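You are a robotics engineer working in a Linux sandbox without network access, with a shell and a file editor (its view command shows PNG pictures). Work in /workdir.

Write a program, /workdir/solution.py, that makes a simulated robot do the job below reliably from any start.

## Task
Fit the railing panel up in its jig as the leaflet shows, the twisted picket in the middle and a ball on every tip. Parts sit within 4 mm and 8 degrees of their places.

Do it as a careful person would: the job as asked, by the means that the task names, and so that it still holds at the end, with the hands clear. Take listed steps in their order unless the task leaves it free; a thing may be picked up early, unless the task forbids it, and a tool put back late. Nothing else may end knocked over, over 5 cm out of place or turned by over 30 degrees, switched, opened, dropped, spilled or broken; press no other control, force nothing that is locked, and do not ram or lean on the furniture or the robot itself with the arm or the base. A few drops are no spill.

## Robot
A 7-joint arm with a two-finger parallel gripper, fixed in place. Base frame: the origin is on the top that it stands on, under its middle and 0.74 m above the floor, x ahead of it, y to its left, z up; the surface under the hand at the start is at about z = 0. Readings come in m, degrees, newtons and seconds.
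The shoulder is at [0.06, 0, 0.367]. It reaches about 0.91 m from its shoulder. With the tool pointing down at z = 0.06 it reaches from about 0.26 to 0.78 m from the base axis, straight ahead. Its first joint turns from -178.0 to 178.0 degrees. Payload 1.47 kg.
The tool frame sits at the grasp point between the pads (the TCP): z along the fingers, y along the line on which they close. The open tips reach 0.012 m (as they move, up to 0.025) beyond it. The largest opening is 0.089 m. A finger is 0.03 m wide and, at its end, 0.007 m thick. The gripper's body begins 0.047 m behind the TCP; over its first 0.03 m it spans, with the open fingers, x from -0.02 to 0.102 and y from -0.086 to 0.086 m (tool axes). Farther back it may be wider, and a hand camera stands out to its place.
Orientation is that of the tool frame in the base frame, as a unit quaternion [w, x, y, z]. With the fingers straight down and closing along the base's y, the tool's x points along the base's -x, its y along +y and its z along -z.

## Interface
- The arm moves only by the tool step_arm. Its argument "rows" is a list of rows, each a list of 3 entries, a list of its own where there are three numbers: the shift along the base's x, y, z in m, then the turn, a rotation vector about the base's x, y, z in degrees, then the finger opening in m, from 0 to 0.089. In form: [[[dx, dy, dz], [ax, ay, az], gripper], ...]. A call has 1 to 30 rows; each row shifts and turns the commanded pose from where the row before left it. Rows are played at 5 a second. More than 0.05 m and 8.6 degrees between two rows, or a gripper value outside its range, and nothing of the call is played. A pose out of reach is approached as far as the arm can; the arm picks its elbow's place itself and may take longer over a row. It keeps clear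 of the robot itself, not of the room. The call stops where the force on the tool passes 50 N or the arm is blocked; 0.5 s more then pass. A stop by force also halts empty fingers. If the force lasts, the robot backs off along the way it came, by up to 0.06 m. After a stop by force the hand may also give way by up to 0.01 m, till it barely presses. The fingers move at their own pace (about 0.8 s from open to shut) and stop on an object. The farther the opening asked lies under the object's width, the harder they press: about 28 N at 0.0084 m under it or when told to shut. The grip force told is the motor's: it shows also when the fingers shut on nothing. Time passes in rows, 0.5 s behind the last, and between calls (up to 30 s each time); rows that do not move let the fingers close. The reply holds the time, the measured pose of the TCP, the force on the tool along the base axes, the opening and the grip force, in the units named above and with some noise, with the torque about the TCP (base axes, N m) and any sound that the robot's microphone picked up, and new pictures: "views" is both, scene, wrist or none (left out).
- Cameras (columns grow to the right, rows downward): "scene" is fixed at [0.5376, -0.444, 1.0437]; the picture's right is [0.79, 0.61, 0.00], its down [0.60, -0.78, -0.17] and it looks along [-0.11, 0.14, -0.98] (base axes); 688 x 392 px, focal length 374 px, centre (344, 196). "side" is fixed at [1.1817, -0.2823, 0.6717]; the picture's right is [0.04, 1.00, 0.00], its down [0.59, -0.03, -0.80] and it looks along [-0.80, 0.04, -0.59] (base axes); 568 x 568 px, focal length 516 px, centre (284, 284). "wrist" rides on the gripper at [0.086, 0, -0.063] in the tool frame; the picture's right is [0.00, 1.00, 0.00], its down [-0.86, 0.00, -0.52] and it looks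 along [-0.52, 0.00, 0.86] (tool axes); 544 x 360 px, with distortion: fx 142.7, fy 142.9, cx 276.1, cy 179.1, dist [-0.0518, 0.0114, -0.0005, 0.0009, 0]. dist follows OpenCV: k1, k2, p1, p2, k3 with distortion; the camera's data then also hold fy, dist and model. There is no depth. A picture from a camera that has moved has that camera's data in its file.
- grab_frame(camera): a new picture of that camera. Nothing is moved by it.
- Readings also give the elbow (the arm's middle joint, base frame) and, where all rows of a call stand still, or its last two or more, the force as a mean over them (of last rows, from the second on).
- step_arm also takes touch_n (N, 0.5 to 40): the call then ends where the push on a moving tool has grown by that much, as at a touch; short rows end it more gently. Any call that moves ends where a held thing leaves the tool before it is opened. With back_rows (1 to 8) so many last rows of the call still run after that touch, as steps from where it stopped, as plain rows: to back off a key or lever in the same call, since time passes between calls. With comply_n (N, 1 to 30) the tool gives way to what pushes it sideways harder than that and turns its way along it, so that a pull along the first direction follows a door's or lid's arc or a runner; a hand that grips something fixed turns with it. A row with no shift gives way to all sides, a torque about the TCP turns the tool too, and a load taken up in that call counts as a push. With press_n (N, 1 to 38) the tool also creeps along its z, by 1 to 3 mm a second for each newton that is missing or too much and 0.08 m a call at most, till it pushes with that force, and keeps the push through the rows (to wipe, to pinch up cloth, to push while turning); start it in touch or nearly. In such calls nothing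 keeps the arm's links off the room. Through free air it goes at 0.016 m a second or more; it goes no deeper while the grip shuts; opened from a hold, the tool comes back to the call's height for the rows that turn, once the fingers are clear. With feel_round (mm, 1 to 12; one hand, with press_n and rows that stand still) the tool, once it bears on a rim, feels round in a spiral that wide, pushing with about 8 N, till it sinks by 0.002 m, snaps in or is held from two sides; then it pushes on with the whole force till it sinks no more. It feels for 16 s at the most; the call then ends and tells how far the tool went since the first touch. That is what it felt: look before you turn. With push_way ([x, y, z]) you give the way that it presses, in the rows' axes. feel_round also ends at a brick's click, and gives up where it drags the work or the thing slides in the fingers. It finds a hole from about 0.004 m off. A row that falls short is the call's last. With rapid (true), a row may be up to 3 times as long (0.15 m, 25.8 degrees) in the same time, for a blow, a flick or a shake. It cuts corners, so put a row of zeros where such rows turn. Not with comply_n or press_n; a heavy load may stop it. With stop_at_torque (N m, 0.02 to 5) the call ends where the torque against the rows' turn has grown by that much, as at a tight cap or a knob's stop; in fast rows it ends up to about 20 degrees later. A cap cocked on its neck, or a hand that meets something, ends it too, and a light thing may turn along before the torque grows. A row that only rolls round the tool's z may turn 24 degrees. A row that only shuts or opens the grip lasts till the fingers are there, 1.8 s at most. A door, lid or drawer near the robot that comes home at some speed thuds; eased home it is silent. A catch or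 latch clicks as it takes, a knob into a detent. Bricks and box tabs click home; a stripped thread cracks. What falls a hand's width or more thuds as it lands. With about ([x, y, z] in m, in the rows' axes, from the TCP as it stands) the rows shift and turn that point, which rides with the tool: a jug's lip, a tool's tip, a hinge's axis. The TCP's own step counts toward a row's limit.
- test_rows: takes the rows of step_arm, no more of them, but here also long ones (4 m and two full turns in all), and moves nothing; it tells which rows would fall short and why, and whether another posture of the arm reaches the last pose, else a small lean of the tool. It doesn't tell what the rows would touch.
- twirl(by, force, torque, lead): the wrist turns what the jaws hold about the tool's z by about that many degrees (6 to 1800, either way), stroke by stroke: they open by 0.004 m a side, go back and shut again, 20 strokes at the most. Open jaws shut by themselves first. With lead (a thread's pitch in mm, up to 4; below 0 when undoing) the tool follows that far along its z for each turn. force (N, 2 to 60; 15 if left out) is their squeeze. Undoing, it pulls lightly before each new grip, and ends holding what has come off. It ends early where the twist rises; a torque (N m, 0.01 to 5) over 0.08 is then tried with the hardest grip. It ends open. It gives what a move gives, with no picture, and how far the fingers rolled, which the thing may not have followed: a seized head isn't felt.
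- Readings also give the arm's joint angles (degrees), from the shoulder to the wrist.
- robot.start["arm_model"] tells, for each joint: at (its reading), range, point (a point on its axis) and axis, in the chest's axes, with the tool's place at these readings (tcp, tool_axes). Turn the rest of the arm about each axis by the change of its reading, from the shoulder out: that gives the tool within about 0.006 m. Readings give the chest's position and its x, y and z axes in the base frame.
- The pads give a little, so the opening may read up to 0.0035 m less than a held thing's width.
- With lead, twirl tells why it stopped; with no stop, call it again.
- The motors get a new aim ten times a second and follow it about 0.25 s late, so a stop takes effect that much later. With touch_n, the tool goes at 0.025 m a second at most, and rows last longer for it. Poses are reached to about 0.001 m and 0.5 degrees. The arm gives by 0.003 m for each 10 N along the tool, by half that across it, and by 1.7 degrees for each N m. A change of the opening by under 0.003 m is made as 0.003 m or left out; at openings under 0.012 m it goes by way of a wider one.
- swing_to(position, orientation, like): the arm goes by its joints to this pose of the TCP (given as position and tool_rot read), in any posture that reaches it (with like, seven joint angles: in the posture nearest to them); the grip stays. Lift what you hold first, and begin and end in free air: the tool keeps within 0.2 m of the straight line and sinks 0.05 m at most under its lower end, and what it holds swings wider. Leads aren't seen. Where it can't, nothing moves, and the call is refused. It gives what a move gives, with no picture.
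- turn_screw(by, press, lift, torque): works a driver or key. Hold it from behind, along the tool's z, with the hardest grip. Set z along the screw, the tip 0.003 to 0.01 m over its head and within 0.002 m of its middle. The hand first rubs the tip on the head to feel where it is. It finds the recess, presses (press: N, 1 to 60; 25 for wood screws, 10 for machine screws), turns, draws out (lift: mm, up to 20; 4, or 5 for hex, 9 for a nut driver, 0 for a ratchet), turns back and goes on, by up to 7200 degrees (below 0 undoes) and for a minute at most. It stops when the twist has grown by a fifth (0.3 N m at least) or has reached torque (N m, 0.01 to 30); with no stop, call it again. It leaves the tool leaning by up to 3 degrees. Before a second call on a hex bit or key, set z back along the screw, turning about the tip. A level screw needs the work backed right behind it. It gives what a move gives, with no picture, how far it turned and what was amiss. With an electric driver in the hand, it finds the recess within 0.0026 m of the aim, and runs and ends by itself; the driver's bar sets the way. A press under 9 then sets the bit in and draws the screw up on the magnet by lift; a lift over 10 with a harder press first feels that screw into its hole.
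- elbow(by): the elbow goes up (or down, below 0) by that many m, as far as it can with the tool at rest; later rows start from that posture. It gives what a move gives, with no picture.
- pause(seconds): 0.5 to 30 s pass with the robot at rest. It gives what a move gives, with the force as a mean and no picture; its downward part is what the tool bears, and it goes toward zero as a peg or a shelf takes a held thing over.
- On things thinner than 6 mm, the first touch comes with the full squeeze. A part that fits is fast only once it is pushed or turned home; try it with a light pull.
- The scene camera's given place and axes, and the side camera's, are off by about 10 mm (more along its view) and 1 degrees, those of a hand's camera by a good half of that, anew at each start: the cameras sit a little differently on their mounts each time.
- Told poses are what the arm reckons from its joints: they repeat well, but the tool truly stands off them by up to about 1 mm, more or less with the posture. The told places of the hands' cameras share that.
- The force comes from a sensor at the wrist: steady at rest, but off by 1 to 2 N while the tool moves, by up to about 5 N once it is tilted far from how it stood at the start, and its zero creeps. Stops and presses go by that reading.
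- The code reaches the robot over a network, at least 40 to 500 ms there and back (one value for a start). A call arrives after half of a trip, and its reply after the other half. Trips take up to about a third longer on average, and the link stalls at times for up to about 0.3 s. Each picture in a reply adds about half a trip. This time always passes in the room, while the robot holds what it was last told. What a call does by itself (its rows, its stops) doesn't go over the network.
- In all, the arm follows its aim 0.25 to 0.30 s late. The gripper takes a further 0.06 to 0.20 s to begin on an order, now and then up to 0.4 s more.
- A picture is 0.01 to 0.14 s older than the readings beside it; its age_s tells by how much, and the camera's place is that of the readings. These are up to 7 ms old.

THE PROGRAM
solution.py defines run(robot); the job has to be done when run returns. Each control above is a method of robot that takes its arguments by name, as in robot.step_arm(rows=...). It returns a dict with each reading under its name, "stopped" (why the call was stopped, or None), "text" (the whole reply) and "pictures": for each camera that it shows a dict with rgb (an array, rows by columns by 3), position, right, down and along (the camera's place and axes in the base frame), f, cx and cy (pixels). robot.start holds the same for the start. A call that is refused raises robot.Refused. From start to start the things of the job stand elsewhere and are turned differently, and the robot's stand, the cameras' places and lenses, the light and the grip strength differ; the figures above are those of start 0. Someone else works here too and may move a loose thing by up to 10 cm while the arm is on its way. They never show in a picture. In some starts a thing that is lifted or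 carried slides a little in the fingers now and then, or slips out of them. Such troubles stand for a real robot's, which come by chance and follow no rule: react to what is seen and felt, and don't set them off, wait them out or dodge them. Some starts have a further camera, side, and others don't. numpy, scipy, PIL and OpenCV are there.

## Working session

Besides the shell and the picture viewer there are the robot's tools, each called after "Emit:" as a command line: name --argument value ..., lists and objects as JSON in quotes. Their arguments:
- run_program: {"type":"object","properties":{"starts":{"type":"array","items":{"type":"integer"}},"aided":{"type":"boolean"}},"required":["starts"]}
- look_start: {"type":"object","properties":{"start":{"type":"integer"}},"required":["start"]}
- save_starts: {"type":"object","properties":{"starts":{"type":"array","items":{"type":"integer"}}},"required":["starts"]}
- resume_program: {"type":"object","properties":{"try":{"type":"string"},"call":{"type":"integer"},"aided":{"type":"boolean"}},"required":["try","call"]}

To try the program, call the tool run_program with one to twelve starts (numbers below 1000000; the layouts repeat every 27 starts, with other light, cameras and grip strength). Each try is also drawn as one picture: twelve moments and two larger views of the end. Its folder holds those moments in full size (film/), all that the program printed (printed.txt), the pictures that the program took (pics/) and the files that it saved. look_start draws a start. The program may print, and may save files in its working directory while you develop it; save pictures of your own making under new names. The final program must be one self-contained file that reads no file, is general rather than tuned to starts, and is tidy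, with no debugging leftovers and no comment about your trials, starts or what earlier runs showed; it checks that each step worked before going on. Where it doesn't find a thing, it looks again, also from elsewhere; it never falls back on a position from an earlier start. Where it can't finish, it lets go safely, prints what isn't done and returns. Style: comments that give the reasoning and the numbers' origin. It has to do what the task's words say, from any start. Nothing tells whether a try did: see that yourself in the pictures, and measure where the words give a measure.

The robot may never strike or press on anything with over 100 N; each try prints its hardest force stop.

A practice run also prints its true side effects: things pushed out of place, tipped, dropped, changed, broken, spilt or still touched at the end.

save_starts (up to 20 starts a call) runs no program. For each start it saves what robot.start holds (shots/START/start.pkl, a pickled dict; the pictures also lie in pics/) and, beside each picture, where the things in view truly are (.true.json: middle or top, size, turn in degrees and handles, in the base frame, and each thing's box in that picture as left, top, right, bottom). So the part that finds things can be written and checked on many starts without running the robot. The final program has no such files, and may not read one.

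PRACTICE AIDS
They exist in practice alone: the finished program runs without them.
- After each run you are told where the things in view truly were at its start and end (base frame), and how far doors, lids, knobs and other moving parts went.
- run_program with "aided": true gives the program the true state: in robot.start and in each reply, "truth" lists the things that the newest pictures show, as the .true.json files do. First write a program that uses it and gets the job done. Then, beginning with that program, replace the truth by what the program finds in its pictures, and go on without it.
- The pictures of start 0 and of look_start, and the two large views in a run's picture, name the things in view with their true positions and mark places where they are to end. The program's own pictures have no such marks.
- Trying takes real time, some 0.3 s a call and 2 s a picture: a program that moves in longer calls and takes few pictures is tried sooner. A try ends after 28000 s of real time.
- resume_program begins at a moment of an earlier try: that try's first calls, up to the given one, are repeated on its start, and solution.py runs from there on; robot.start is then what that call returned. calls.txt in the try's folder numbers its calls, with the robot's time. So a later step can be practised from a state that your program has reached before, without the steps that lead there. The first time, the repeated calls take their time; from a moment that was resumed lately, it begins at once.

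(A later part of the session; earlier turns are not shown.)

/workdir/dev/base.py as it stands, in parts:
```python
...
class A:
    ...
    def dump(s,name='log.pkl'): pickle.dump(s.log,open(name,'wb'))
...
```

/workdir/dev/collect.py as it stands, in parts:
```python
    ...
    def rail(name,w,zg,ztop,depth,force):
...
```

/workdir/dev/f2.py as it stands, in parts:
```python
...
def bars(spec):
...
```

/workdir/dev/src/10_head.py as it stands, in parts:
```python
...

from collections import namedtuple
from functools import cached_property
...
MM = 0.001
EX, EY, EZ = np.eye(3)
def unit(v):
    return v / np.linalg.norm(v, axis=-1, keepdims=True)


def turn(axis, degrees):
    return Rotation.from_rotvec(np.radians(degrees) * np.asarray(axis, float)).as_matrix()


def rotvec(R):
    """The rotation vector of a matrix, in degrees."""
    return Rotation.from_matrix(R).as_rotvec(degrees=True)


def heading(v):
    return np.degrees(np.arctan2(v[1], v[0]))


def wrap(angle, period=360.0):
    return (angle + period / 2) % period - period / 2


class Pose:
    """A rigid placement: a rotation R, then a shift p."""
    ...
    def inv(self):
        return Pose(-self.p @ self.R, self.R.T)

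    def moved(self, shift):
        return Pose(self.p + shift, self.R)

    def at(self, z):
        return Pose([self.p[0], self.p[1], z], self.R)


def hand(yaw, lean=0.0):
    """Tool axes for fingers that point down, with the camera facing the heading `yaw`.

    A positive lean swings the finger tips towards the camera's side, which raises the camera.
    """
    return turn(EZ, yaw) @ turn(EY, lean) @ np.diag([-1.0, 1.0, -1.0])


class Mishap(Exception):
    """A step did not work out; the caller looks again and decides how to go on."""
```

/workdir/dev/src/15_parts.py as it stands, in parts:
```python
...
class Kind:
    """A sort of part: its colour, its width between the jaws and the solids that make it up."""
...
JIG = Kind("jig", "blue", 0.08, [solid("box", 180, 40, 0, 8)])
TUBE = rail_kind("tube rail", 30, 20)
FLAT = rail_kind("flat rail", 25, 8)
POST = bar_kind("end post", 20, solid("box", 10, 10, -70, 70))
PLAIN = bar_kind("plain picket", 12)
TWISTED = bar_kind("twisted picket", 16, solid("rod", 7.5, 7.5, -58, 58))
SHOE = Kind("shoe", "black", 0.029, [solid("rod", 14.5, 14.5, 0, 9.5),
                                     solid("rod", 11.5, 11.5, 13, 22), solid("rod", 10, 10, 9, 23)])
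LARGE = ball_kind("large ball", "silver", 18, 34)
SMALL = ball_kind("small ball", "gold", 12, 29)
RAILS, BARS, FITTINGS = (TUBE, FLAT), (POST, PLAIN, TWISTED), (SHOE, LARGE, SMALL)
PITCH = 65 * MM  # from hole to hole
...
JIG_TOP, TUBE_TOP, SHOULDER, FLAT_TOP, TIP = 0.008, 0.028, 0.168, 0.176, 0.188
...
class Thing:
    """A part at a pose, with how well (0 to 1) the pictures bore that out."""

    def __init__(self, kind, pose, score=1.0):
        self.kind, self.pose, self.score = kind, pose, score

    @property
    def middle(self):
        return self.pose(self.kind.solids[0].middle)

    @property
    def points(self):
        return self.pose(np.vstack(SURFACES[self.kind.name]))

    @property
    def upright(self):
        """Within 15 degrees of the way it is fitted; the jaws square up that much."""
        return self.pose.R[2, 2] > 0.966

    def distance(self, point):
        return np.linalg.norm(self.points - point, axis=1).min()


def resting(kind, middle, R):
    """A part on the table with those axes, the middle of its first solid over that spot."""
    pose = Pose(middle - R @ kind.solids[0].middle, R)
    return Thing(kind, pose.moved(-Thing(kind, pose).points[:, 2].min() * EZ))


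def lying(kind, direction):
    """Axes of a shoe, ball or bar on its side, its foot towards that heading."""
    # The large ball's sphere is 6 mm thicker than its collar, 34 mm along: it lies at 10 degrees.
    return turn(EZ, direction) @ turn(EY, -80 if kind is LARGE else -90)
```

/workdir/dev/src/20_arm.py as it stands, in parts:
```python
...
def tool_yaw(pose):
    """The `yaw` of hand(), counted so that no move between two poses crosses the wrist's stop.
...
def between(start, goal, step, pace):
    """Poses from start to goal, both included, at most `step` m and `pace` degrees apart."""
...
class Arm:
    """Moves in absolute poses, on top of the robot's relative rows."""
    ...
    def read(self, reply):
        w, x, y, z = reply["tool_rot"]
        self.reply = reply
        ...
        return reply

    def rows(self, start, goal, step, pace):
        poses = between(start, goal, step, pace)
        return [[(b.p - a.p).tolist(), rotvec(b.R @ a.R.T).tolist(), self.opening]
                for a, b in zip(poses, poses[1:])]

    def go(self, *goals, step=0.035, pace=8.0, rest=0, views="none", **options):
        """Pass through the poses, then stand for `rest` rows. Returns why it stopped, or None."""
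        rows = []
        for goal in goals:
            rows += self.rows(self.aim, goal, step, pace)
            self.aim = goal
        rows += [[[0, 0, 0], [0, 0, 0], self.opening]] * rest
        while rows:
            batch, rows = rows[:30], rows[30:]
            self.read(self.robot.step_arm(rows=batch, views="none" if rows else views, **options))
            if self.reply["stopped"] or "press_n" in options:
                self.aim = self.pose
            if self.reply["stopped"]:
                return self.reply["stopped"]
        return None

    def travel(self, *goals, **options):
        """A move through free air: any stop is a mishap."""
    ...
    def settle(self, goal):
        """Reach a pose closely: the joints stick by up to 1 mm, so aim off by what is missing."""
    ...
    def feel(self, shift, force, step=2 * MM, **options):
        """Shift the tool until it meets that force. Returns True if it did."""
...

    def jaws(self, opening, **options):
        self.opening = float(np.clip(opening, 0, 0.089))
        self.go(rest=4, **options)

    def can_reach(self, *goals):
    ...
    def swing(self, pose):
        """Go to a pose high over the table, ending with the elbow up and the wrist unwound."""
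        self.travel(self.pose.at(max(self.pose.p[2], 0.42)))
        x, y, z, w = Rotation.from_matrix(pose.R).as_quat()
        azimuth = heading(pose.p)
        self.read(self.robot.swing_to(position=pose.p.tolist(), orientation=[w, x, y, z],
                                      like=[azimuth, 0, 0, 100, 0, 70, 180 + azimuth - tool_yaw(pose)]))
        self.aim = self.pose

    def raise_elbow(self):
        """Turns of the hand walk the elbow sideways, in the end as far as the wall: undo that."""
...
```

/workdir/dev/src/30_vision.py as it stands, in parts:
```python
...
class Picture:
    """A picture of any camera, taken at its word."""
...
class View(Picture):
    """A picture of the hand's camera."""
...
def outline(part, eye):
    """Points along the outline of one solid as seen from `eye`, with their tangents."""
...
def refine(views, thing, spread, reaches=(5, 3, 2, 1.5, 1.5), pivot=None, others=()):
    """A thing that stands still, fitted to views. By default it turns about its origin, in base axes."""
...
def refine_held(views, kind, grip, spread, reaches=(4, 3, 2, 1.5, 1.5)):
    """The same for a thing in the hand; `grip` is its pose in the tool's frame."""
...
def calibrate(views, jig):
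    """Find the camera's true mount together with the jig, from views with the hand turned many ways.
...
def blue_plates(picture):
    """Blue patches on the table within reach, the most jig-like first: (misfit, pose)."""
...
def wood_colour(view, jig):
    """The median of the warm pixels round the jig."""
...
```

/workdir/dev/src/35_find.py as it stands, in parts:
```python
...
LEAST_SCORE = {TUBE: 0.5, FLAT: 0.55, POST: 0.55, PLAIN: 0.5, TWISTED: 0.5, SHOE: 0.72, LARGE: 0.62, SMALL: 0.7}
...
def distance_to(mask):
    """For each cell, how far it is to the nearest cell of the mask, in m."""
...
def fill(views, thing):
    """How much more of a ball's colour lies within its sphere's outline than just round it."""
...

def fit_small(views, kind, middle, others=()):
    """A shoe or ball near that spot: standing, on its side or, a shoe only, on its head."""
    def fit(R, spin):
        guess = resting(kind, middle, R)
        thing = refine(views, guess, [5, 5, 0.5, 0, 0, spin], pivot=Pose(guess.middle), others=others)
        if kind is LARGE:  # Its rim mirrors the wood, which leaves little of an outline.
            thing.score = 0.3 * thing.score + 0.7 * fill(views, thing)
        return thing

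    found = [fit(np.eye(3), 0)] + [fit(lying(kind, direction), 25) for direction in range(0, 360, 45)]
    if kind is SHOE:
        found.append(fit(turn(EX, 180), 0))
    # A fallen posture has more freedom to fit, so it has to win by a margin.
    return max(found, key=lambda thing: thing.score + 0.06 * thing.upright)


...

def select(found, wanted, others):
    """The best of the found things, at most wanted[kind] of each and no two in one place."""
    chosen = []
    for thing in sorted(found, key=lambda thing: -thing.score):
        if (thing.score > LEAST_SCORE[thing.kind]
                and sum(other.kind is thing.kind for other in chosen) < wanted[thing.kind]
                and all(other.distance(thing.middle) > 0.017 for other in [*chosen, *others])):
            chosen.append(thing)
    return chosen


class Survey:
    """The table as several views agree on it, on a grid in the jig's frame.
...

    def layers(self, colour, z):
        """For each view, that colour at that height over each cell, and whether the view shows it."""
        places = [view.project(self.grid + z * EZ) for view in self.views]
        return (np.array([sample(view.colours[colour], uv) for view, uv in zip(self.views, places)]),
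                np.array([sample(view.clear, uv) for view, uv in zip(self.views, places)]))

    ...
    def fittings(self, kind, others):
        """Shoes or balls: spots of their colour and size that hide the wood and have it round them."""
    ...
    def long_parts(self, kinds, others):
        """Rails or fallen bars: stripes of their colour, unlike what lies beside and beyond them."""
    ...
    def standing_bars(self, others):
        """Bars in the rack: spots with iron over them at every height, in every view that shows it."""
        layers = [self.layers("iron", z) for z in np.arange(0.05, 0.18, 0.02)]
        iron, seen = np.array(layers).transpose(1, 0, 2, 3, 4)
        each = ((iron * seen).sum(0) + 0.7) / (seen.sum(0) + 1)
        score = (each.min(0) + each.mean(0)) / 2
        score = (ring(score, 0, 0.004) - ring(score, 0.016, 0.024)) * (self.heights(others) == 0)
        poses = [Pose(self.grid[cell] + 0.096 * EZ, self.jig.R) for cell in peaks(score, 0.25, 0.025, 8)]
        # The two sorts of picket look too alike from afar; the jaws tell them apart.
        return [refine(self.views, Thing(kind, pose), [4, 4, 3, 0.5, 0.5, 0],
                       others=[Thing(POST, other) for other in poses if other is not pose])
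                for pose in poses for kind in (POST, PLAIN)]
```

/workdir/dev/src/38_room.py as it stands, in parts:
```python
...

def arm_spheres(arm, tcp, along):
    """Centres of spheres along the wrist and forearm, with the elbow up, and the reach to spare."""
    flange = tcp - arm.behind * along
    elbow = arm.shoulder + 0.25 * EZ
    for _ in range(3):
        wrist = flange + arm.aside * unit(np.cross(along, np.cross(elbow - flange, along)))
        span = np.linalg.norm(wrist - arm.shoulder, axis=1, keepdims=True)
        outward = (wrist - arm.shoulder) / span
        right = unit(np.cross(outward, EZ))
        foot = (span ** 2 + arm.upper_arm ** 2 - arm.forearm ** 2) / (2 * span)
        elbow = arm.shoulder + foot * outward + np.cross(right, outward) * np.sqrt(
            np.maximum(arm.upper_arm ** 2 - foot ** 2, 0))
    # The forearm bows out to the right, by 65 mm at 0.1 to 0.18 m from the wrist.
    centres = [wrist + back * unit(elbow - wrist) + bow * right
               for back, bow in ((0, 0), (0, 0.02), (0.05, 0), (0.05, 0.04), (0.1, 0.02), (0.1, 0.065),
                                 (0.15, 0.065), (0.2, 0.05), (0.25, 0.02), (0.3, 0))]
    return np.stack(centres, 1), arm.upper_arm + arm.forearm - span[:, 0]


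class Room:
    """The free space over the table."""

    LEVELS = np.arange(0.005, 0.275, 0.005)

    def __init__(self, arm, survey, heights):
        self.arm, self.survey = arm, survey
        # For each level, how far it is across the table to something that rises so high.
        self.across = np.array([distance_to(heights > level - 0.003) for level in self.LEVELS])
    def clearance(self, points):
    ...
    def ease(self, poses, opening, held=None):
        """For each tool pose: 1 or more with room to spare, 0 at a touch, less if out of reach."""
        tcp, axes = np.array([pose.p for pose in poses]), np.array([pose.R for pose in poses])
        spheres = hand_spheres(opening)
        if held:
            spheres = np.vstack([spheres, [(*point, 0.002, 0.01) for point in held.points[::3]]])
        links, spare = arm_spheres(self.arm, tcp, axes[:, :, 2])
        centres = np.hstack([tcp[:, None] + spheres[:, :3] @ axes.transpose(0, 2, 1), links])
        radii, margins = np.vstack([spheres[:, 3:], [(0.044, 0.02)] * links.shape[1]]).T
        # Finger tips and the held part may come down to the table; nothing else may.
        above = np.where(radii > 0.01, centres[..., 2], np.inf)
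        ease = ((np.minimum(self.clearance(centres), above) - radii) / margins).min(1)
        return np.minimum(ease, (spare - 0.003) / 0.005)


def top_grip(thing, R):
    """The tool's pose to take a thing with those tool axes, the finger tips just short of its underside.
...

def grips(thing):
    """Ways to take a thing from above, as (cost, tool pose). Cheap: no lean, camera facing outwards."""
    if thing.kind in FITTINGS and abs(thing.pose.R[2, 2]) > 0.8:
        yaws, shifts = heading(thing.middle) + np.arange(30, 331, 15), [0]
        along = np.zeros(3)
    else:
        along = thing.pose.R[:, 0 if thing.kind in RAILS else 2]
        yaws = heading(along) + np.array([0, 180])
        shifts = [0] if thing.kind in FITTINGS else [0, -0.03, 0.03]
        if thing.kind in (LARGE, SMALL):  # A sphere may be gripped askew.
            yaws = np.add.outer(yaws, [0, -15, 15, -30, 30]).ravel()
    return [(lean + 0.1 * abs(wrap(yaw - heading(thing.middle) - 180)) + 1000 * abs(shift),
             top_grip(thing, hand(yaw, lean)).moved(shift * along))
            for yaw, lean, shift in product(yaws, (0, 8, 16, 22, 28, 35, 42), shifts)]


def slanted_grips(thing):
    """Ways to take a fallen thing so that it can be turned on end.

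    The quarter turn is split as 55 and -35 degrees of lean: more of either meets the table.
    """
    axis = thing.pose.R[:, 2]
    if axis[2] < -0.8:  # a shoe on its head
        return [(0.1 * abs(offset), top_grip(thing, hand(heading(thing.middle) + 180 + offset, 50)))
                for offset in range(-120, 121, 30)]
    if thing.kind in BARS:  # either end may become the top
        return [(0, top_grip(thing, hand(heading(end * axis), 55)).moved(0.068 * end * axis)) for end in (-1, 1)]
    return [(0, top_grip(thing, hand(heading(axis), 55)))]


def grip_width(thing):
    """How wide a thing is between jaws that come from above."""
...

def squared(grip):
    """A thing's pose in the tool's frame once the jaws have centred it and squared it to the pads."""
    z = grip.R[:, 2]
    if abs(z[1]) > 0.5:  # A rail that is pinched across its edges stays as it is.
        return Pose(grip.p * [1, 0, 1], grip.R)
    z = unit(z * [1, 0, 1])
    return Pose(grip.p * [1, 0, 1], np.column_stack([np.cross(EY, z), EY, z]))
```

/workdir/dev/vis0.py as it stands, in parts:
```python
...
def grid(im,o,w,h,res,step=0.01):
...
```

```bash
cd /workdir && python3 - <<'E'
def sub(f,a,b):
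    s=open(f).read(); assert a in s,(f,a); open(f,'w').write(s.replace(a,b,1))
f='dev/src/15_parts.py'
sub(f,'''    def distance(self, point):''','''    @property
    def axis(self):
        """The direction of its length."""
        return self.pose.R[:, 0 if self.kind in RAILS else 2]

    def distance(self, point):''')
f='dev/src/35_find.py'
s=open(f).read()
a=s.index('def fit_small'); b=s.index('def select')
s=s[:a]+'''def refit(views, thing, others=()):
    """A loose part fitted to views, moving only in the ways that its posture allows."""
    kind, on_end = thing.kind, abs(thing.axis[2]) > 0.8
    if kind in FITTINGS:
        thing = refine(views, thing, [5, 5, 0.5, 0, 0, 0 if on_end else 25], pivot=Pose(thing.middle), others=others)
        if kind is LARGE:  # Its rim mirrors the wood, which leaves little of an outline.
            thing.score = 0.3 * thing.score + 0.7 * fill(views, thing)
        return thing
    if on_end:
        return refine(views, thing, [4, 4, 2, 0.5, 0.5, 0], others=others)
    return refine(views, thing, [8, 4, 4, 0 if kind in BARS else 3, 3, 3], (6, 4, 3, 2, 1.5, 1.5),
                  Pose(thing.middle, turn(EZ, heading(thing.axis))), others)


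def fit_small(views, kind, middle, others):
    """A shoe or ball near that spot: standing, on its side or, a shoe only, on its head."""
    postures = [np.eye(3)] + [lying(kind, direction) for direction in range(0, 360, 45)]
    if kind is SHOE:
        postures.append(turn(EX, 180))
    # A fallen posture has more freedom to fit, so it has to win by a margin.
    return max((refit(views, resting(kind, middle, R), others) for R in postures),
               key=lambda thing: thing.score + 0.06 * thing.upright)


def fit_long(views, kind, middle, direction, others):
    """A rail or a fallen bar along that line, at whatever height, slope and roll."""
    if kind in BARS:
        guesses = [resting(kind, middle, lying(kind, direction))]
    else:
        guesses = [resting(kind, middle, turn(EZ, direction) @ turn(EX, roll))
                   for roll in ((0, 90) if kind is TUBE else (0, 90, -37, 37))]
    guesses.append(Thing(kind, guesses[0].pose.moved([0, 0, 0.012])))  # on its rest, or on the jig
    return max((refit(views, guess, others) for guess in guesses),
               key=lambda thing: thing.score + (0.15 if kind is TUBE else 0.05) * thing.upright)


def holes_match(views, rail):
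    """A rail that was pushed along its length still fits its outline, but not its holes."""
    holes = Kind("holes", rail.kind.colour, 0, rail.kind.solids[1:])
    return refine(views, Thing(holes, rail.pose), [1, 1, 0, 0, 0, 0], (2, 1.5)).score


'''+s[b:]
s=s.replace('''def select(found, wanted, others):''','''def select(found, wanted):''').replace('for other in [*chosen, *others])):','for other in chosen)):')
s=s.replace('''        return [refine(self.views, Thing(kind, pose), [4, 4, 3, 0.5, 0.5, 0],
                       others=[Thing(POST, other) for other in poses if other is not pose])
''','''        return [refit(self.views, Thing(kind, pose), [Thing(POST, other) for other in poses if other is not pose])
''')
s=s.replace('''    def layers(self, colour, z):''','''    def clutter(self, things):
        """A map of how high all else may rise: what is not bare wood, the higher the wider it is.

        The leaflet's easel is 0.27 m high. Shadows and outlines reach 12 mm round a known thing.
        """
        free = (self.bare > 0.5) | (distance_to(self.heights(things) > 0) < 0.012)
        heights = np.minimum(1.5 * distance_to(free), 0.27)
        return heights * (heights > 0.005)

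    def layers(self, colour, z):''')
open(f,'w').write(s)
f='dev/src/38_room.py'
sub(f,'''    """Centres of spheres along the wrist and forearm, with the elbow up, and the reach to spare."""''','''    """Centres of spheres along wrist and forearm with the elbow up; reach to spare; the wrist's bend."""''')
sub(f,'''    return np.stack(centres, 1), arm.upper_arm + arm.forearm - span[:, 0]''','''    bend = np.degrees(np.arccos(np.sum(unit(wrist - elbow) * along, 1)))
    return np.stack(centres, 1), arm.upper_arm + arm.forearm - span[:, 0], bend''')
sub(f,'links, spare = arm_spheres','links, spare, bend = arm_spheres')
sub(f,'''        return np.minimum(ease, (spare - 0.003) / 0.005)
''','''        # With the wrist nearly straight, the arm throws its elbow aside to follow small turns.
        return np.min([ease, (spare - 0.003) / 0.005, (bend - 8) / 10], 0)

    def drawn_in(self, pose):
        """The pose, moved towards the base as far as it takes to be within reach."""
        while arm_spheres(self.arm, pose.p[None], pose.R[None, :, 2])[1][0] < 0.01:
            pose = pose.moved(-0.005 * unit(pose.p * [1, 1, 0]))
        return pose

    def route(self, start, goal, opening, held):
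        """Up, across and down: no higher than needed, since a part that slips falls that far."""
        routes = []
        for z in np.arange(max(start.p[2], goal.p[2]), max(start.p[2], 0.36) + 0.001, 0.02):
            corners = [start, self.drawn_in(start.at(z)), self.drawn_in(goal.at(z)), goal]
            path = [pose for leg in zip(corners, corners[1:]) for pose in between(*leg, 0.01, 6)]
            ease = self.ease(path, opening, held)
            # The two ends are given; the route has to be no worse than they are.
            routes.append((ease.min() - min(ease[0], ease[-1], 1), corners[1:]))
            if routes[-1][0] > -0.05:
                break
        return max(routes, key=lambda route: route[0])[1]
''')
s=open(f).read()
a=s.index('def grips(thing)'); b=s.index('def slanted_grips')
s=s[:a]+'''def grips(thing):
    """Ways to take a thing from above, as (cost, tool pose). Cheap: no lean, camera facing the base."""
    leans, on_end = (0, 8, 16, 22, 28, 35, 42), abs(thing.axis[2]) > 0.8
    if thing.kind in BARS and on_end:
        # By the upper 50 mm, the camera facing along the jig, clear of the rack's other bars.
        return [(lean, Pose(thing.pose([0, 0, 0.066]), hand(heading(thing.pose.R[:, 0]), lean))) for lean in leans]
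    shifts = [0] if thing.kind in FITTINGS else [0, -0.03, 0.03]
    yaws = heading(thing.axis) + np.array([0, 180])
    if on_end:
        yaws = heading(thing.middle) + np.arange(30, 331, 15)
    elif thing.kind in (LARGE, SMALL):  # A sphere may be gripped askew.
        yaws = np.add.outer(yaws, [0, -15, 15, -30, 30]).ravel()
    return [(lean + 0.1 * abs(wrap(yaw - heading(thing.middle) - 180)) + 1000 * abs(shift),
             top_grip(thing, hand(yaw, lean)).moved(shift * thing.axis))
            for yaw, lean, shift in product(yaws, leans, shifts)]


'''+s[b:]
s+='''

def setting_axes(held):
    """Tool axes at yaw 0 for setting the held thing down: on end if the hand can lean that far."""
    x, _, z = hand(0) @ held.pose.R[:, 2]
    if held.kind in RAILS:  # On its narrow side the tube tips over from 34 degrees on.
        return hand(0) @ turn(EX, 40 if abs(z) < 0.6 else 0)
    pitch = np.degrees(np.arctan2(x, z))
    if -45 < pitch < 39:
        return hand(0, -pitch)
    return hand(0, np.sign(pitch) * (80 if held.kind is LARGE else 90) - pitch)
'''
open(f,'w').write(s)
E
cat > dev/src/40_job.py <<'E'


# --------------------------------------------------------------------------------------------
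# The job
# --------------------------------------------------------------------------------------------

# The leaflet's steps: a part and its hole, counted from the middle and away from the robot.
# Large balls come before their small neighbours stand in the way of the fingers.
STEPS = ((TUBE, 0), (POST, 2), (POST, -2), (PLAIN, -1), (TWISTED, 0), (PLAIN, 1), (SHOE, 1), (SHOE, -1),
         (FLAT, 0), (LARGE, -2), (LARGE, 2), (SMALL, -1), (SMALL, 0), (SMALL, 1))
FITTED_AT = {TUBE: 0.018, FLAT: 0.172, SHOE: TUBE_TOP, LARGE: FLAT_TOP, SMALL: FLAT_TOP,
             **dict.fromkeys(BARS, 0.098)}

# Where to look from: the TCP along, across and over the jig's middle, then yaw and lean.
FIRST_LOOK = (-0.03, 0, 0.28, 180, 20)
JIG_LOOKS = ((0, -0.055, 0.09, 270), (0.06, 0, 0.08, 180), (0, 0.055, 0.09, 90), (-0.06, 0, 0.08, 0))
TABLE_LOOKS = ((0, -0.04, 0.28, 180, 20), (0.17, 0.08, 0.28, 180, 25), (0.17, -0.12, 0.28, 180, 25),
               (0.24, 0.06, 0.28, 90, 20), (-0.04, 0.02, 0.28, 90, 20))
RACK_LOOKS = ((-0.2, -0.03, 0.26, 180), (-0.2, -0.06, 0.26, 135), (-0.19, -0.03, 0.26, 0))
PANEL_LOOKS = ((0, 0, 0.27, 45), (0, 0, 0.27, 90), (0, 0, 0.27, 135))

# Spots to try, in steps along and across the jig, when a part does not go in where it was aimed.
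PECKS = ((0, 0), (1, 0), (-1, 0), (0, 1), (0, -1), (2, 0), (-2, 0))


def alike(kind):
    """The pickets are told apart only once they are in the jaws."""
    return PLAIN if kind is TWISTED else kind


class Job:
    def __init__(self, robot):
        self.robot, self.arm = robot, Arm(robot)
        self.eye = Eye(self.arm.pose, robot.start["pictures"]["wrist"])
        self.jig = self.survey = self.clutter = None
        self.fitted, self.loose = set(), []  # steps that are done; things still to be fitted
        self.held = None  # the thing in the jaws, with its pose in the tool's frame
        self.way_out = []  # the tool's poses as it took that thing, to put it back by
        self.failed_grips = []

    @property
    def open_steps(self):
        return [step for step in STEPS if step not in self.fitted]

    def in_panel(self, kind, hole):
        return Thing(kind, self.jig @ Pose([PITCH * hole, 0, FITTED_AT[kind]]))

    def panel(self, steps):
        return [Thing(JIG, self.jig), *(self.in_panel(*step) for step in steps)]

    def room(self, without=None, steps=None):
        """The free space with those steps done; by default, as things stand."""
        things = self.panel(steps or self.fitted) + [thing for thing in self.loose if thing is not without]
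        return Room(self.arm, self.survey, np.maximum(self.clutter, self.survey.heights(things)))

    def over_jig(self, u, v, z, yaw, lean=0):
        return self.jig @ Pose([u, v, z], hand(yaw, lean))

    # ---- Looking ---------------------------------------------------------------------------

    def view(self):
        return View(self.eye, self.arm.reply["pictures"]["wrist"], self.arm.pose.p, self.arm.width)

    def look(self, *goals):
        self.arm.travel(*goals, rest=2, views="wrist")
        view = self.view()
        self.arm.raise_elbow()
        return view

    def look_from(self, places, shift=(0, 0, 0)):
        """Views from above everything that stands on the table."""
        poses = [self.over_jig(*place).moved(shift) for place in places]
        if self.arm.aim.p[2] < 0.26:
            self.arm.travel(self.arm.drawn_in(self.arm.aim.at(0.28)))
        return [self.look(pose) for pose in poses]

    def find_jig(self):
        """Look where the fixed cameras show a blue plate, then all round; calibrate on the plate."""
        fixed = [Picture(picture) for name, picture in self.robot.start["pictures"].items() if name != "wrist"]
        hints = sorted((plate for picture in fixed for plate in blue_plates(picture)), key=lambda plate: plate[0])
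        spots = [pose.p for misfit, pose in hints if misfit < 0.15]
        spots += [turn(EZ, heading(self.arm.pose.p) + angle) @ [0.45, 0, 0] for angle in (0, 40, -40, 80, -80)]
        self.arm.opening = 0.089  # Wide open, the fingers hide the least.
        for spot in spots:
            self.arm.swing(Pose(spot, hand(heading(spot) + 180)).at(0.4))
            plates = blue_plates(self.look())
            if not plates or plates[0][0] > 0.1:
                continue
            self.jig = plates[0][1]
            views = [self.look(self.over_jig(*FIRST_LOOK))]
            self.eye.wood = wood_colour(views[0], self.jig)
            self.jig = min(blue_plates(views[0]) + plates[:1], key=lambda plate: plate[0])[1]
            self.arm.travel(self.over_jig(0, -0.055, 0.2, 270))
            views += [self.look(self.over_jig(*place)) for place in JIG_LOOKS]
            self.jig, support = calibrate(views, self.jig)
            if support > 0.5:
                return
        raise Mishap("the jig was not found")

    def look_round(self, shift=(0, 0, 0)):
        """Find all the parts that are not yet fitted, and what else is in the way."""
        wanted = Counter(alike(kind) for kind, _ in self.open_steps)
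        self.arm.opening = 0.089
        self.survey = Survey(self.look_from(TABLE_LOOKS, shift), self.jig)
        panel, self.loose = self.panel(self.fitted), []

        def add(found):
            chosen = select(found, wanted)
            wanted.subtract(thing.kind for thing in chosen)
            self.loose += chosen

        if wanted[POST] + wanted[PLAIN]:
            views = self.survey.views[-1:] + self.look_from(RACK_LOOKS, shift)
            add(Survey(views, self.jig).standing_bars(panel))
        for kinds in (RAILS, (POST, PLAIN)):
            if any(wanted[kind] for kind in kinds):
                add(self.survey.long_parts([kind for kind in kinds if wanted[kind]], panel + self.loose))
        add([thing for kind in FITTINGS if wanted[kind] for thing in self.survey.fittings(kind, panel + self.loose)])
        self.clutter = self.survey.clutter(panel + self.loose)

    def find(self, kind):
        """A loose part of that kind. Of the pickets, the one nearest the base, as the rest hem it in."""
        for shift in (None, (0, 0, 0), (0.04, -0.04, 0.02), (-0.03, 0.03, 0)):
            if shift:
                self.look_round(self.jig.R @ shift)
            found = [thing for thing in self.loose if thing.kind is alike(kind)]
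            if found:
                return min(found, key=lambda thing: np.hypot(*thing.middle[:2]))
        return None

    # ---- Taking and leaving ----------------------------------------------------------------

    def cruise(self, goal):
        self.arm.travel(*self.room().route(self.arm.aim, goal, self.arm.opening, self.held))
        self.arm.raise_elbow()

    def rank(self, thing, options, room):
        """Grips with their costs, the cheapest first; touching something costs 100."""
        poses = [pose for _, pose in options]
        ease = np.min([room.ease([pose.moved(back * retreat(thing, pose)) for pose in poses], open_width(thing))
                       for back in (0, 0.06, 0.12)], 0)
        costs = np.array([cost for cost, _ in options]) + 100 * np.maximum(1 - ease, 0)
        for failed in self.failed_grips:
            costs += [20 * (np.linalg.norm(pose.p - failed.p) < 0.02
                            and np.linalg.norm(rotvec(pose.R @ failed.R.T)) < 25) for pose in poses]
        return sorted(zip(costs, poses), key=lambda option: option[0])

    def choose_grip(self, thing):
        """A slanted grip for a fallen thing if there is room for one, or else one from above."""
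        room = self.room(without=thing)
        options = [option for option in self.rank(thing, grips(thing), room)[:12] if option[0] < 200]
        if not thing.upright and thing.kind not in RAILS:
            options = [option for option in self.rank(thing, slanted_grips(thing), room) if option[0] < 30] + options
        for _, pose in options:
            if self.arm.can_reach(pose.moved(0.12 * retreat(thing, pose)), pose):
                return pose
        raise Mishap(f"the {thing.kind.name} is out of reach")

    def track(self, view, thing, pose):
        """Check in a close view that the thing is still there, and correct the grip to suit."""
        others = [other for other in self.loose if other.distance(thing.middle) < 0.1]
        seen = refit([view], thing, others)
        if (seen.score < 0.8 * LEAST_SCORE[thing.kind] or np.linalg.norm(seen.middle - thing.middle) > 0.012
                or thing.kind in RAILS and thing.upright and holes_match([view], seen) < 0.3):
            raise Mishap(f"the {thing.kind.name} is not where it was")
        spin = turn(EZ, rotvec(seen.pose.R @ thing.pose.R.T)[2])
        return seen, Pose(seen.middle, spin) @ pose.moved(-thing.middle)

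    def fetch(self, thing):
        """Take a thing up. It is looked at until the jaws close, since someone may move it."""
        arm, pose = self.arm, self.choose_grip(thing)
        back = retreat(thing, pose)
        self.failed_grips.append(pose)
        arm.opening = open_width(thing)
        self.cruise(pose.moved(0.12 * back))
        self.loose.remove(thing)
        for distance in (0.12, 0.06):
            thing, pose = self.track(self.look(pose.moved(distance * back)), thing, pose)
        self.way_out = [pose, pose.moved(0.05 * back)]
        arm.settle(pose.moved(0.04 * back))
        arm.feel(-0.04 * back, 5, step=4 * MM, rest=2, views="wrist")
        if np.linalg.norm(arm.pose.p - pose.p) > 0.005:
            raise Mishap(f"the fingers met something beside the {thing.kind.name}")
        thing, pose = self.track(self.view(), thing, pose)
        if np.linalg.norm(arm.pose.p - pose.p) > 0.007:
            raise Mishap(f"the {thing.kind.name} is not between the fingers")
        # 8.4 mm under the width gives the full squeeze.
        arm.jaws(grip_width(thing) - 0.012, views="wrist")
        self.held = self.identify(thing)
        if thing.kind not in BARS:
            self.measure(self.view(), [2, 0.5, 0.3, 0.2, 0.2, 0.5])
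        self.failed_grips.pop()
        self.lift(thing, back)

    def identify(self, thing):
        """What the jaws hold, by its width, with its pose in the tool's frame."""
        width, kind, grip = self.arm.width, thing.kind, self.arm.pose.inv() @ thing.pose
        if kind in BARS:
            kind = min(BARS, key=lambda bar: abs(bar.width - width))
            if grip.R[2, 2] > 0:  # The end nearer the hand becomes the top.
                grip = grip @ Pose(R=turn(EY, 180))
        # A shoe may be caught by its neck, which is 8 mm thinner.
        if not self.arm.holds or abs(width - grip_width(Thing(kind, thing.pose))) > (0.009 if kind is SHOE else 0.004):
            raise Mishap(f"the jaws closed to {width / MM:.0f} mm, which is no {kind.name}")
        return Thing(kind, squared(grip))

    def lift(self, thing, back):
        """Lift what was just gripped. A fallen bar is reared about its foot, as it would swing in the pads."""
        arm, grip = self.arm, self.held.pose
        if self.held.kind in BARS and not thing.upright and can_stand(self.held):
            foot = arm.aim @ grip @ Pose([0, 0, -0.09])
            rear = np.degrees(np.arccos(foot.R[2, 2]))
            axis = unit(np.cross(foot.R[:, 2], EZ))
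            path = [Pose(foot.p + 0.004 * t * EZ, turn(axis, t * rear)) @ arm.aim.moved(-foot.p)
                    for t in np.linspace(0.1, 1, 10)]
            path.append(path[-1].moved(0.04 * EZ))
        else:
            path = [arm.aim.moved(0.04 * back)]
        self.way_out = [arm.aim, *path]
        arm.travel(*path, step=0.012, pace=5)
        self.check_hold()

    def check_hold(self):
        if not self.arm.holds:
            raise Mishap(f"the {self.held.kind.name} slipped out")

    def measure(self, view, spread=(1, 0.5, 3, 0.3, 3, 0.5)):
        """Update where the held thing sits. Between the pads it can sink, and swing about the jaws' line."""
        self.check_hold()
        grip, support = refine_held([view], self.held.kind, self.held.pose, spread)
        if support > 0.45:
            self.held.pose = grip

    def release(self):
        arm = self.arm
        arm.jaws(arm.width + 0.014)
        self.held, self.way_out = None, []
        arm.travel(arm.drawn_in(arm.aim.moved(0.06 * EZ)), step=0.015)

    def is_handy(self, thing, room):
        """Whether a thing can be taken, in that room, in a way that gets it nearer to being fitted."""
        fallen = not thing.upright and thing.kind not in RAILS
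        return self.rank(thing, slanted_grips(thing) if fallen else grips(thing), room)[0][0] < 20

    def set_down(self):
        """Leave the held thing on the nearest bare spot from which it will be handy."""
        arm, survey, kind, grip = self.arm, self.survey, self.held.kind, self.held.pose
        now, later = self.room(), self.room(steps=STEPS if kind in FITTINGS else None)
        # The bars travel in lanes on both sides of the jig.
        spots = [spot for spot in survey.grid[::10, ::10][now.across[0][::10, ::10] > 0.03]
                 if kind not in FITTINGS or max(np.abs(self.jig.inv()(spot)[:2]) - [0.23, 0.095]) > 0]
        spots.sort(key=lambda spot: np.linalg.norm(spot - self.jig([0.1, -0.1, 0])))
        axes = [self.jig.R @ turn(EZ, yaw) @ setting_axes(self.held) for yaw in range(0, 360, 30)]
        axes.sort(key=lambda R: np.linalg.norm(rotvec(R @ arm.aim.R.T)))
        for spot, R in product(spots[:250], axes):
            thing = resting(kind, spot, R @ grip.R)
            pose = thing.pose @ grip.inv()
            if kind in RAILS:  # It falls flat when it is let go.
                thing = resting(kind, spot, turn(EZ, heading(thing.axis)))
            if (now.clearance(thing.points * [1, 1, 0]).min() > (0.025 if kind in FITTINGS else 0.012)
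                    and now.ease([pose, pose.moved(0.06 * EZ)], arm.width + 0.014).min() >= 1
                    and self.is_handy(thing, later) and arm.can_reach(pose.moved(0.06 * EZ), pose)):
                break
        else:
            raise Mishap(f"there is no room to set the {kind.name} down")
        self.cruise(pose.moved(0.04 * EZ))
        arm.travel(pose.moved(0.012 * EZ))
        arm.feel(-0.02 * EZ, 3)
        self.check_hold()
        if arm.pose.p[2] > pose.p[2] + 0.009:
            raise Mishap(f"something is in the way of the {kind.name}")
        self.release()
        self.loose.append(Thing(alike(kind), thing.pose))

    def recover(self):
        """After a mishap: put back what is still held, and back away with open jaws."""
        arm = self.arm
        if self.held and arm.holds:
            arm.go(arm.aim.moved(0.03 * EZ), step=0.01)
            self.cruise(self.way_out[-1])
            arm.go(*self.way_out[-2::-1], step=0.004, pace=4, touch_n=6)
        arm.jaws(max(arm.opening, arm.width + 0.014))
        self.held, self.way_out, self.loose = None, [], []
        arm.go(arm.aim.moved(-0.05 * arm.aim.R[:, 2]), step=0.015)

    # ---- Fitting ---------------------------------------------------------------------------

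    def holding(self, position, yaw):
        """The tool's pose that holds the part upright at that place, turned so against the jig."""
        return Pose(position, self.jig.R @ turn(EZ, yaw)) @ self.held.pose.inv()

    def insert(self, goal, yaw, step, slack):
        """Lower a rail or bar to its place; it is in if it comes within `slack` of the full depth.

        It starts 28 mm up, for 20 mm of engagement and room for what it may have sunk in the jaws.
        """
        arm, home = self.arm, self.holding(goal, yaw)
        for peck in PECKS:
            above = home.moved(self.jig.R @ [*(step * np.array(peck)), 0.028])
            arm.settle(above)
            arm.feel(-0.036 * EZ, 8)
            self.check_hold()
            if arm.pose.p[2] < home.p[2] + slack:
                return True
            arm.travel(arm.aim.at(above.p[2]), step=0.01)
        return False

    def fit_rail(self, goal, _):
        # A rail fits either way round: it keeps the way that is nearer.
        yaw = 180 * round(heading(self.jig.R.T @ self.arm.aim.R @ self.held.axis) / 180)
        self.cruise(self.holding(goal + 0.04 * EZ, yaw))
        self.measure(self.look())
        # The jig leaves the tube about 1 mm of play; the tips' tapers leave the flat rail more.
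        return self.insert(goal, yaw, *((1.2 * MM, 0.006) if self.held.kind is TUBE else (1.5 * MM, 0.009)))

    def fit_bar(self, goal, attempt):
        # A bar that was reared has the camera down beside it, which fits only across the row.
        yaw = 0 if self.held.pose.R[0, 2] > -0.2 else 90
        # Its foot shows well only against bare wood: look at it in a lane beside the jig.
        side = -1 if yaw else np.sign(self.jig.inv()(self.arm.aim.p)[1]) * (-1) ** attempt
        lane = self.holding(goal + self.jig.R @ [0, 0.06 * side, 0.07], yaw)
        if yaw:
            lane = lane.moved(self.jig.R @ [0, -0.1, 0])
        self.cruise(lane)
        self.measure(self.look())
        self.arm.travel(self.holding(goal + 0.07 * EZ, yaw))
        return self.insert(goal, yaw, 2.5 * MM, 0.009)

    def fit_round(self, goal, _):
        """Put a shoe or ball on a tip. Its hole is square: turn it under a light push until it drops."""
        arm, tip = self.arm, Pose(goal).at(TIP).p
        self.cruise(self.holding(tip + 0.065 * EZ, 30))
        self.measure(self.look())
        on_tip = self.holding(tip, 30)
        for peck in PECKS[:5]:
            above = on_tip.moved(self.jig.R @ [*(2 * MM * np.array(peck)), 0.006])
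            arm.settle(above)
            arm.feel(-0.018 * EZ, 2)
            # Askew, it sinks under 2 mm on the taper; in line, a ball sinks 12 mm and a shoe on and on.
            for _ in range(2):
                if arm.pose.p[2] > on_tip.p[2] - 0.006:
                    arm.twist(self.held.pose.p, 60)
            self.check_hold()
            if arm.pose.p[2] < on_tip.p[2] - 0.006:
                arm.twist(self.held.pose.p, -4)
                # A shoe is led down as far as the hand can follow; it slides the rest.
                arm.feel((on_tip.p[2] - 0.05 - arm.aim.p[2]) * EZ, 4)
                if arm.pose.p[2] < on_tip.p[2] - 0.008:
                    return True
            arm.travel(arm.aim.at(above.p[2] + 0.004), step=0.01)
        return False

    def fit(self):
        """Fit the held part at the first open step of its kind, measuring it anew after each failure."""
        kind = self.held.kind
        step = next((step for step in self.open_steps if step[0] is kind), None)
        if not step:
            raise Mishap(f"no {kind.name} is wanted")
        how = self.fit_rail if kind in RAILS else self.fit_bar if kind in BARS else self.fit_round
        if not any(how(self.in_panel(*step).pose.p, attempt) for attempt in range(3)):
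            raise Mishap(f"the {kind.name} does not go in")
        self.fitted.add(step)
        self.release()

    def advance(self):
        """Handle one part. Returns False if the part that is due cannot be found."""
        kind, awkward = self.open_steps[0][0], []
        if len(self.fitted) == 1:
            # Once the bars stand, the arm cannot reach low over them: fetch far fittings nearer now.
            awkward = [thing for thing in self.loose if thing.kind in FITTINGS
                       and not (thing.upright and self.is_handy(thing, self.room(thing, STEPS)))]
        thing = min(awkward, key=lambda thing: np.hypot(*thing.middle[:2])) if awkward else self.find(kind)
        if not thing:
            return False
        self.fetch(thing)
        if awkward or not can_fit(self.held):
            self.set_down()
        else:
            self.fit()
        return True

    def build(self):
        self.find_jig()
        # The panel takes 14 parts; the rest of the rounds are for moving parts and for mishaps.
        for _ in range(45):
            if not self.open_steps:
                return
            try:
                if not self.advance():
                    return
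            except Mishap as mishap:
                print("Trying again:", mishap)
                self.recover()

    def withdraw(self):
        self.recover()
        self.arm.go(self.arm.drawn_in(self.arm.aim.at(0.36)))


def run(robot):
    job = Job(robot)
    try:
        job.build()
    except (Mishap, robot.Refused) as trouble:
        print("Stopped:", trouble)
    job.withdraw()
    if job.open_steps:
        print("Not fitted:", ", ".join(kind.name for kind, _ in job.open_steps))
    else:
        print("The panel is fitted up.")
E
python3 - <<'E'
def sub(f,a,b):
    s=open(f).read(); assert a in s,(f,a); open(f,'w').write(s.replace(a,b,1))
sub('/workdir/dev/src/10_head.py','from collections import namedtuple','from collections import Counter, namedtuple')
f='/workdir/dev/src/38_room.py'
s=open(f).read()
a=s.index('    def drawn_in'); b=s.index('    def route')
s=s[:a]+s[b:]
s=s.replace('self.drawn_in(','self.arm.drawn_in(')
a=s.index('def arm_spheres'); b=s.index('class Room')
s=s[:a]+s[b:]
s=s.replace('arm_spheres(self.arm, tcp, axes[:, :, 2])','self.arm.links(tcp, axes[:, :, 2])')
s=s.replace('''def squared(grip):''','''def open_width(thing):
    """Room to spare on each side: 6 mm beside the rails, which may lie close, and 8 mm or more elsewhere."""
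    return grip_width(thing) + (0.012 if thing.kind in RAILS else 0.02 if thing.kind in BARS else 0.016)


def retreat(thing, pose):
    """The way back from a grip: along the fingers, but straight up from the rack."""
    return EZ if thing.kind in BARS and thing.upright else -pose.R[:, 2]


def squared(grip):''')
s=s.replace('''def setting_axes(held):
    """Tool axes at yaw 0 for setting the held thing down: on end if the hand can lean that far."""
    x, _, z = hand(0) @ held.pose.R[:, 2]
    if held.kind in RAILS:  # On its narrow side the tube tips over from 34 degrees on.
        return hand(0) @ turn(EX, 40 if abs(z) < 0.6 else 0)
    pitch = np.degrees(np.arctan2(x, z))
    if -45 < pitch < 39:
        return hand(0, -pitch)
    return hand(0, np.sign(pitch) * (80 if held.kind is LARGE else 90) - pitch)
''','''def upright_lean(held):
    """The lean of the hand that brings the held thing upright."""
    x, _, z = hand(0) @ held.pose.R[:, 2]
    return -np.degrees(np.arctan2(x, z))


def can_stand(held):
    return -39 < upright_lean(held) < 47


def can_fit(held):
    """A fitting is turned on its tip, which a hand that leans far cannot do between its neighbours."""
    if held.kind in FITTINGS:
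        return -8 < upright_lean(held) < 25
    return can_stand(held) and abs(held.pose.R[1, 2]) < 0.2


def setting_axes(held):
    """Tool axes at yaw 0 for setting the held thing down: on end if the hand can lean that far."""
    if held.kind in RAILS:  # On its narrow side the tube tips over from 34 degrees on.
        return hand(0) @ turn(EX, 40 if abs(held.pose.R[1, 2]) > 0.8 else 0)
    lean = upright_lean(held)
    return hand(0, lean if can_stand(held) else lean - np.sign(lean) * (80 if held.kind is LARGE else 90))
''')
open(f,'w').write(s)
f='/workdir/dev/src/20_arm.py'
sub(f,'''    def rows(self, start''','''    @property
    def holds(self):
        """The jaws have stopped well short of the opening asked."""
        return self.width > self.opening + 0.003

    def links(self, tcp, along):
        """For arrays of TCPs and tool z axes, with the elbow up: points along the wrist and forearm,
        the reach to spare, and the bend of the wrist."""
        flange = tcp - self.behind * along
        elbow = self.shoulder + 0.25 * EZ
        for _ in range(3):
            wrist = flange + self.aside * unit(np.cross(along, np.cross(elbow - flange, along)))
            span = np.linalg.norm(wrist - self.shoulder, axis=1, keepdims=True)
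            outward = (wrist - self.shoulder) / span
            right = unit(np.cross(outward, EZ))
            foot = (span ** 2 + self.upper_arm ** 2 - self.forearm ** 2) / (2 * span)
            elbow = self.shoulder + foot * outward + np.cross(right, outward) * np.sqrt(
                np.maximum(self.upper_arm ** 2 - foot ** 2, 0))
        # The forearm bows out to the right, by 65 mm at 0.1 to 0.18 m from the wrist.
        points = [wrist + back * unit(elbow - wrist) + bow * right
                  for back, bow in ((0, 0), (0, 0.02), (0.05, 0), (0.05, 0.04), (0.1, 0.02), (0.1, 0.065),
                                    (0.15, 0.065), (0.2, 0.05), (0.25, 0.02), (0.3, 0))]
        bend = np.degrees(np.arccos(np.sum(unit(wrist - elbow) * along, 1)))
        return np.stack(points, 1), self.upper_arm + self.forearm - span[:, 0], bend

    def drawn_in(self, pose):
        """The pose, moved towards the base as far as it takes to be within reach."""
        while self.links(pose.p[None], pose.R[None, :, 2])[1][0] < 0.008:
            pose = pose.moved(-0.004 * unit(pose.p * [1, 1, 0]))
        return pose

    def rows(self, start''')
sub(f,'''    def jaws(self, opening''','''    def twist(self, point, degrees):
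        """Turn about the vertical through a point of the tool, pushing down with 3 N, until it jams."""
        rows = [[[0, 0, 0], [0, 0, 2 * int(np.sign(degrees))], self.opening]] * (abs(degrees) // 2)
        jam = {"stop_at_torque": 0.06} if degrees > 0 else {}
        self.read(self.robot.step_arm(rows=rows, about=(self.pose.R @ point * [1, 1, 0]).tolist(),
                                      press_n=3, push_way=[0, 0, -1], **jam))
        self.aim = self.pose

    def jaws(self, opening''')
sub(f,'''            if self.reply["stopped"] or "press_n" in options:
                self.aim = self.pose
            if self.reply["stopped"]:
''','''            if self.reply["stopped"]:
                self.aim = self.pose
''')
sub(f,'''        self.travel(self.pose.at(max(self.pose.p[2], 0.42)))''','''        self.travel(self.drawn_in(self.pose.at(max(self.pose.p[2], 0.42))))''')
E
cat > dev/debug.py <<'E'


# ---- development only ----
import pickle, sys, time
np.set_printoptions(suppress=True, linewidth=170, precision=1)
LOG = []; CALLS = [0]
_KINDS = {'tube': TUBE, 'flat': FLAT, 'post': POST, 'plain': PLAIN, 'twisted': TWISTED, 'shoe': SHOE, 'large': LARGE, 'small': SMALL}
def _things(r):
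    t = r.get('truth'); return (t['things'] if isinstance(t, dict) else t) or []
def _true(r, kind, p):
    ts = [t for t in _things(r) if any(k in t['name'] and alike(K) is alike(kind) for k, K in _KINDS.items())]
    return min(ts, key=lambda t: np.linalg.norm(np.array(t['centre']) - p)) if ts else None
def _centre(t):
    return t.pose([0, 0, {SHOE: .0115, LARGE: .026, SMALL: .0205}.get(t.kind, 0)])
def _err(r, t):
    tr = _true(r, t.kind, _centre(t))
    return '' if not tr else 'err%s tilt %s' % ((_centre(t) - tr['centre']) * 1000, tr['tilt'])
def _p(*a): print('[c%d v%d]' % (CALLS[0], len(LOG) - 1), *a)
def _d(t): return '%s%s%s %.2f' % (t.kind.name[:5], np.round(t.middle * 1000).astype(int), '' if t.upright else '(z%.2f)' % t.pose.R[2, 2], t.score)
def _pose(p): return '%s y%.0f l%.0f' % (np.round(p.p * 1000).astype(int), tool_yaw(p), np.degrees(np.arcsin(p.R[2, 0])))
class _Robot:
    def __init__(s, r): s.r = r; s.start = r.start; s.Refused = r.Refused
    def __getattr__(s, n):
        def f(**k):
            CALLS[0] += 1; r = getattr(s.r, n)(**k)
            if n == 'test_rows':
                if 'would fall short' in r: _p('TEST', r['text'][:150])
                return r
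            for l in r['text'].split('\n'):
                if (':' not in l or 'heard' in l) and l.strip(): _p('TEXT', n, l[:200])
            if r['stopped'] and 'touch_n' not in k and 'stop_at_torque' not in k: _p('STOP', n, r['stopped'][:160])
            return r
        return f
_Job = Job
class Job(_Job):
    def __init__(s, robot):
        super().__init__(_Robot(robot)); global JOB; JOB = s
    def view(s):
        r = s.arm.reply
        LOG.append(dict(tag=sys._getframe(2).f_code.co_name, pic=r['pictures']['wrist'], p=s.arm.pose.p, R=s.arm.pose.R, g=s.arm.width, truth=_things(r), q=r['joint angles'], elbow=r['elbow'], call=CALLS[0],
                        held=s.held and (s.held.kind.name, s.held.pose.p, s.held.pose.R), fitted=[(k.name, h) for k, h in s.fitted]))
        s.last = r
        return super().view()
    def find_jig(s):
        super().find_jig(); _p('jig', s.jig.p * 1000, '%.2f' % heading(s.jig.R[:, 0]), 'mount', (s.eye.mount.p - s.eye.told.p) * 1000)
    def look_round(s, *a):
        t0 = time.process_time(); super().look_round(*a); _p('ROUND %.0fs' % (time.process_time() - t0), '; '.join(_d(t) for t in s.loose))
    def choose_grip(s, t):
        p = super().choose_grip(t); _p('FETCH t=%.0f' % s.arm.reply['time'], _d(t), _pose(p)); return p
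    def track(s, view, thing, pose):
        others = [other for other in s.loose if other.distance(thing.middle) < 0.1]
        seen = refit([view], thing, others); LOG[-1]['thing'] = (thing.kind.name, thing.pose.p, thing.pose.R)
        _p('   track %.2f' % seen.score, 'holes %.2f' % holes_match([view], seen) if thing.kind in RAILS else '', 'd', (seen.middle - thing.middle) * 1000, _err(s.last, seen))
        return super().track(view, thing, pose)
    def identify(s, t):
        _p('   width %.1f' % (s.arm.width * 1000)); return super().identify(t)
    def measure(s, view, spread=(1, 0.5, 3, 0.3, 3, 0.5)):
        g0 = s.held.pose; sup = refine_held([view], s.held.kind, g0, spread)[1]; super().measure(view, spread); g = s.held.pose
        _p('   held %.2f' % sup, 'd', (g.p - g0.p) * 1000, rotvec(g.R @ g0.R.T), _err(s.last, Thing(s.held.kind, view.tool @ g)))
    def check_hold(s):
        who = sys._getframe(1)
        if who.f_code.co_name in ('insert', 'fit_round', 'set_down'):
            l = who.f_locals; ref = l.get('home') or l.get('on_tip') or l.get('pose')
            _p('   %s' % who.f_code.co_name, l.get('peck', ''), 'dz %.1f' % ((s.arm.pose.p[2] - ref.p[2]) * 1000), _pose(s.arm.pose))
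        super().check_hold()
_run = run
def run(robot):
    try: _run(robot)
    finally:
        _p('END t=%.0f cpu=%.0f' % (JOB.arm.reply['time'], time.process_time()))
        pickle.dump(LOG, open('log.pkl', 'wb'))
        if JOB.jig: pickle.dump(dict(jig=(JOB.jig.p, JOB.jig.R), mount=(JOB.eye.mount.p, JOB.eye.mount.R), wood=JOB.eye.wood), open('cal.pkl', 'wb'))
E
cat > dev/mk.sh <<'E'
#!/bin/bash
cd /workdir; cat dev/src/*.py $@ > solution.py; python3 -m pyflakes solution.py 2>/dev/null; python3 -c "import ast;ast.parse(open('solution.py').read())"; wc -l solution.py
E
chmod +x dev/mk.sh; dev/mk.sh dev/debug.py; python3 -c "import solution"
```

```text
1505 solution.py
```

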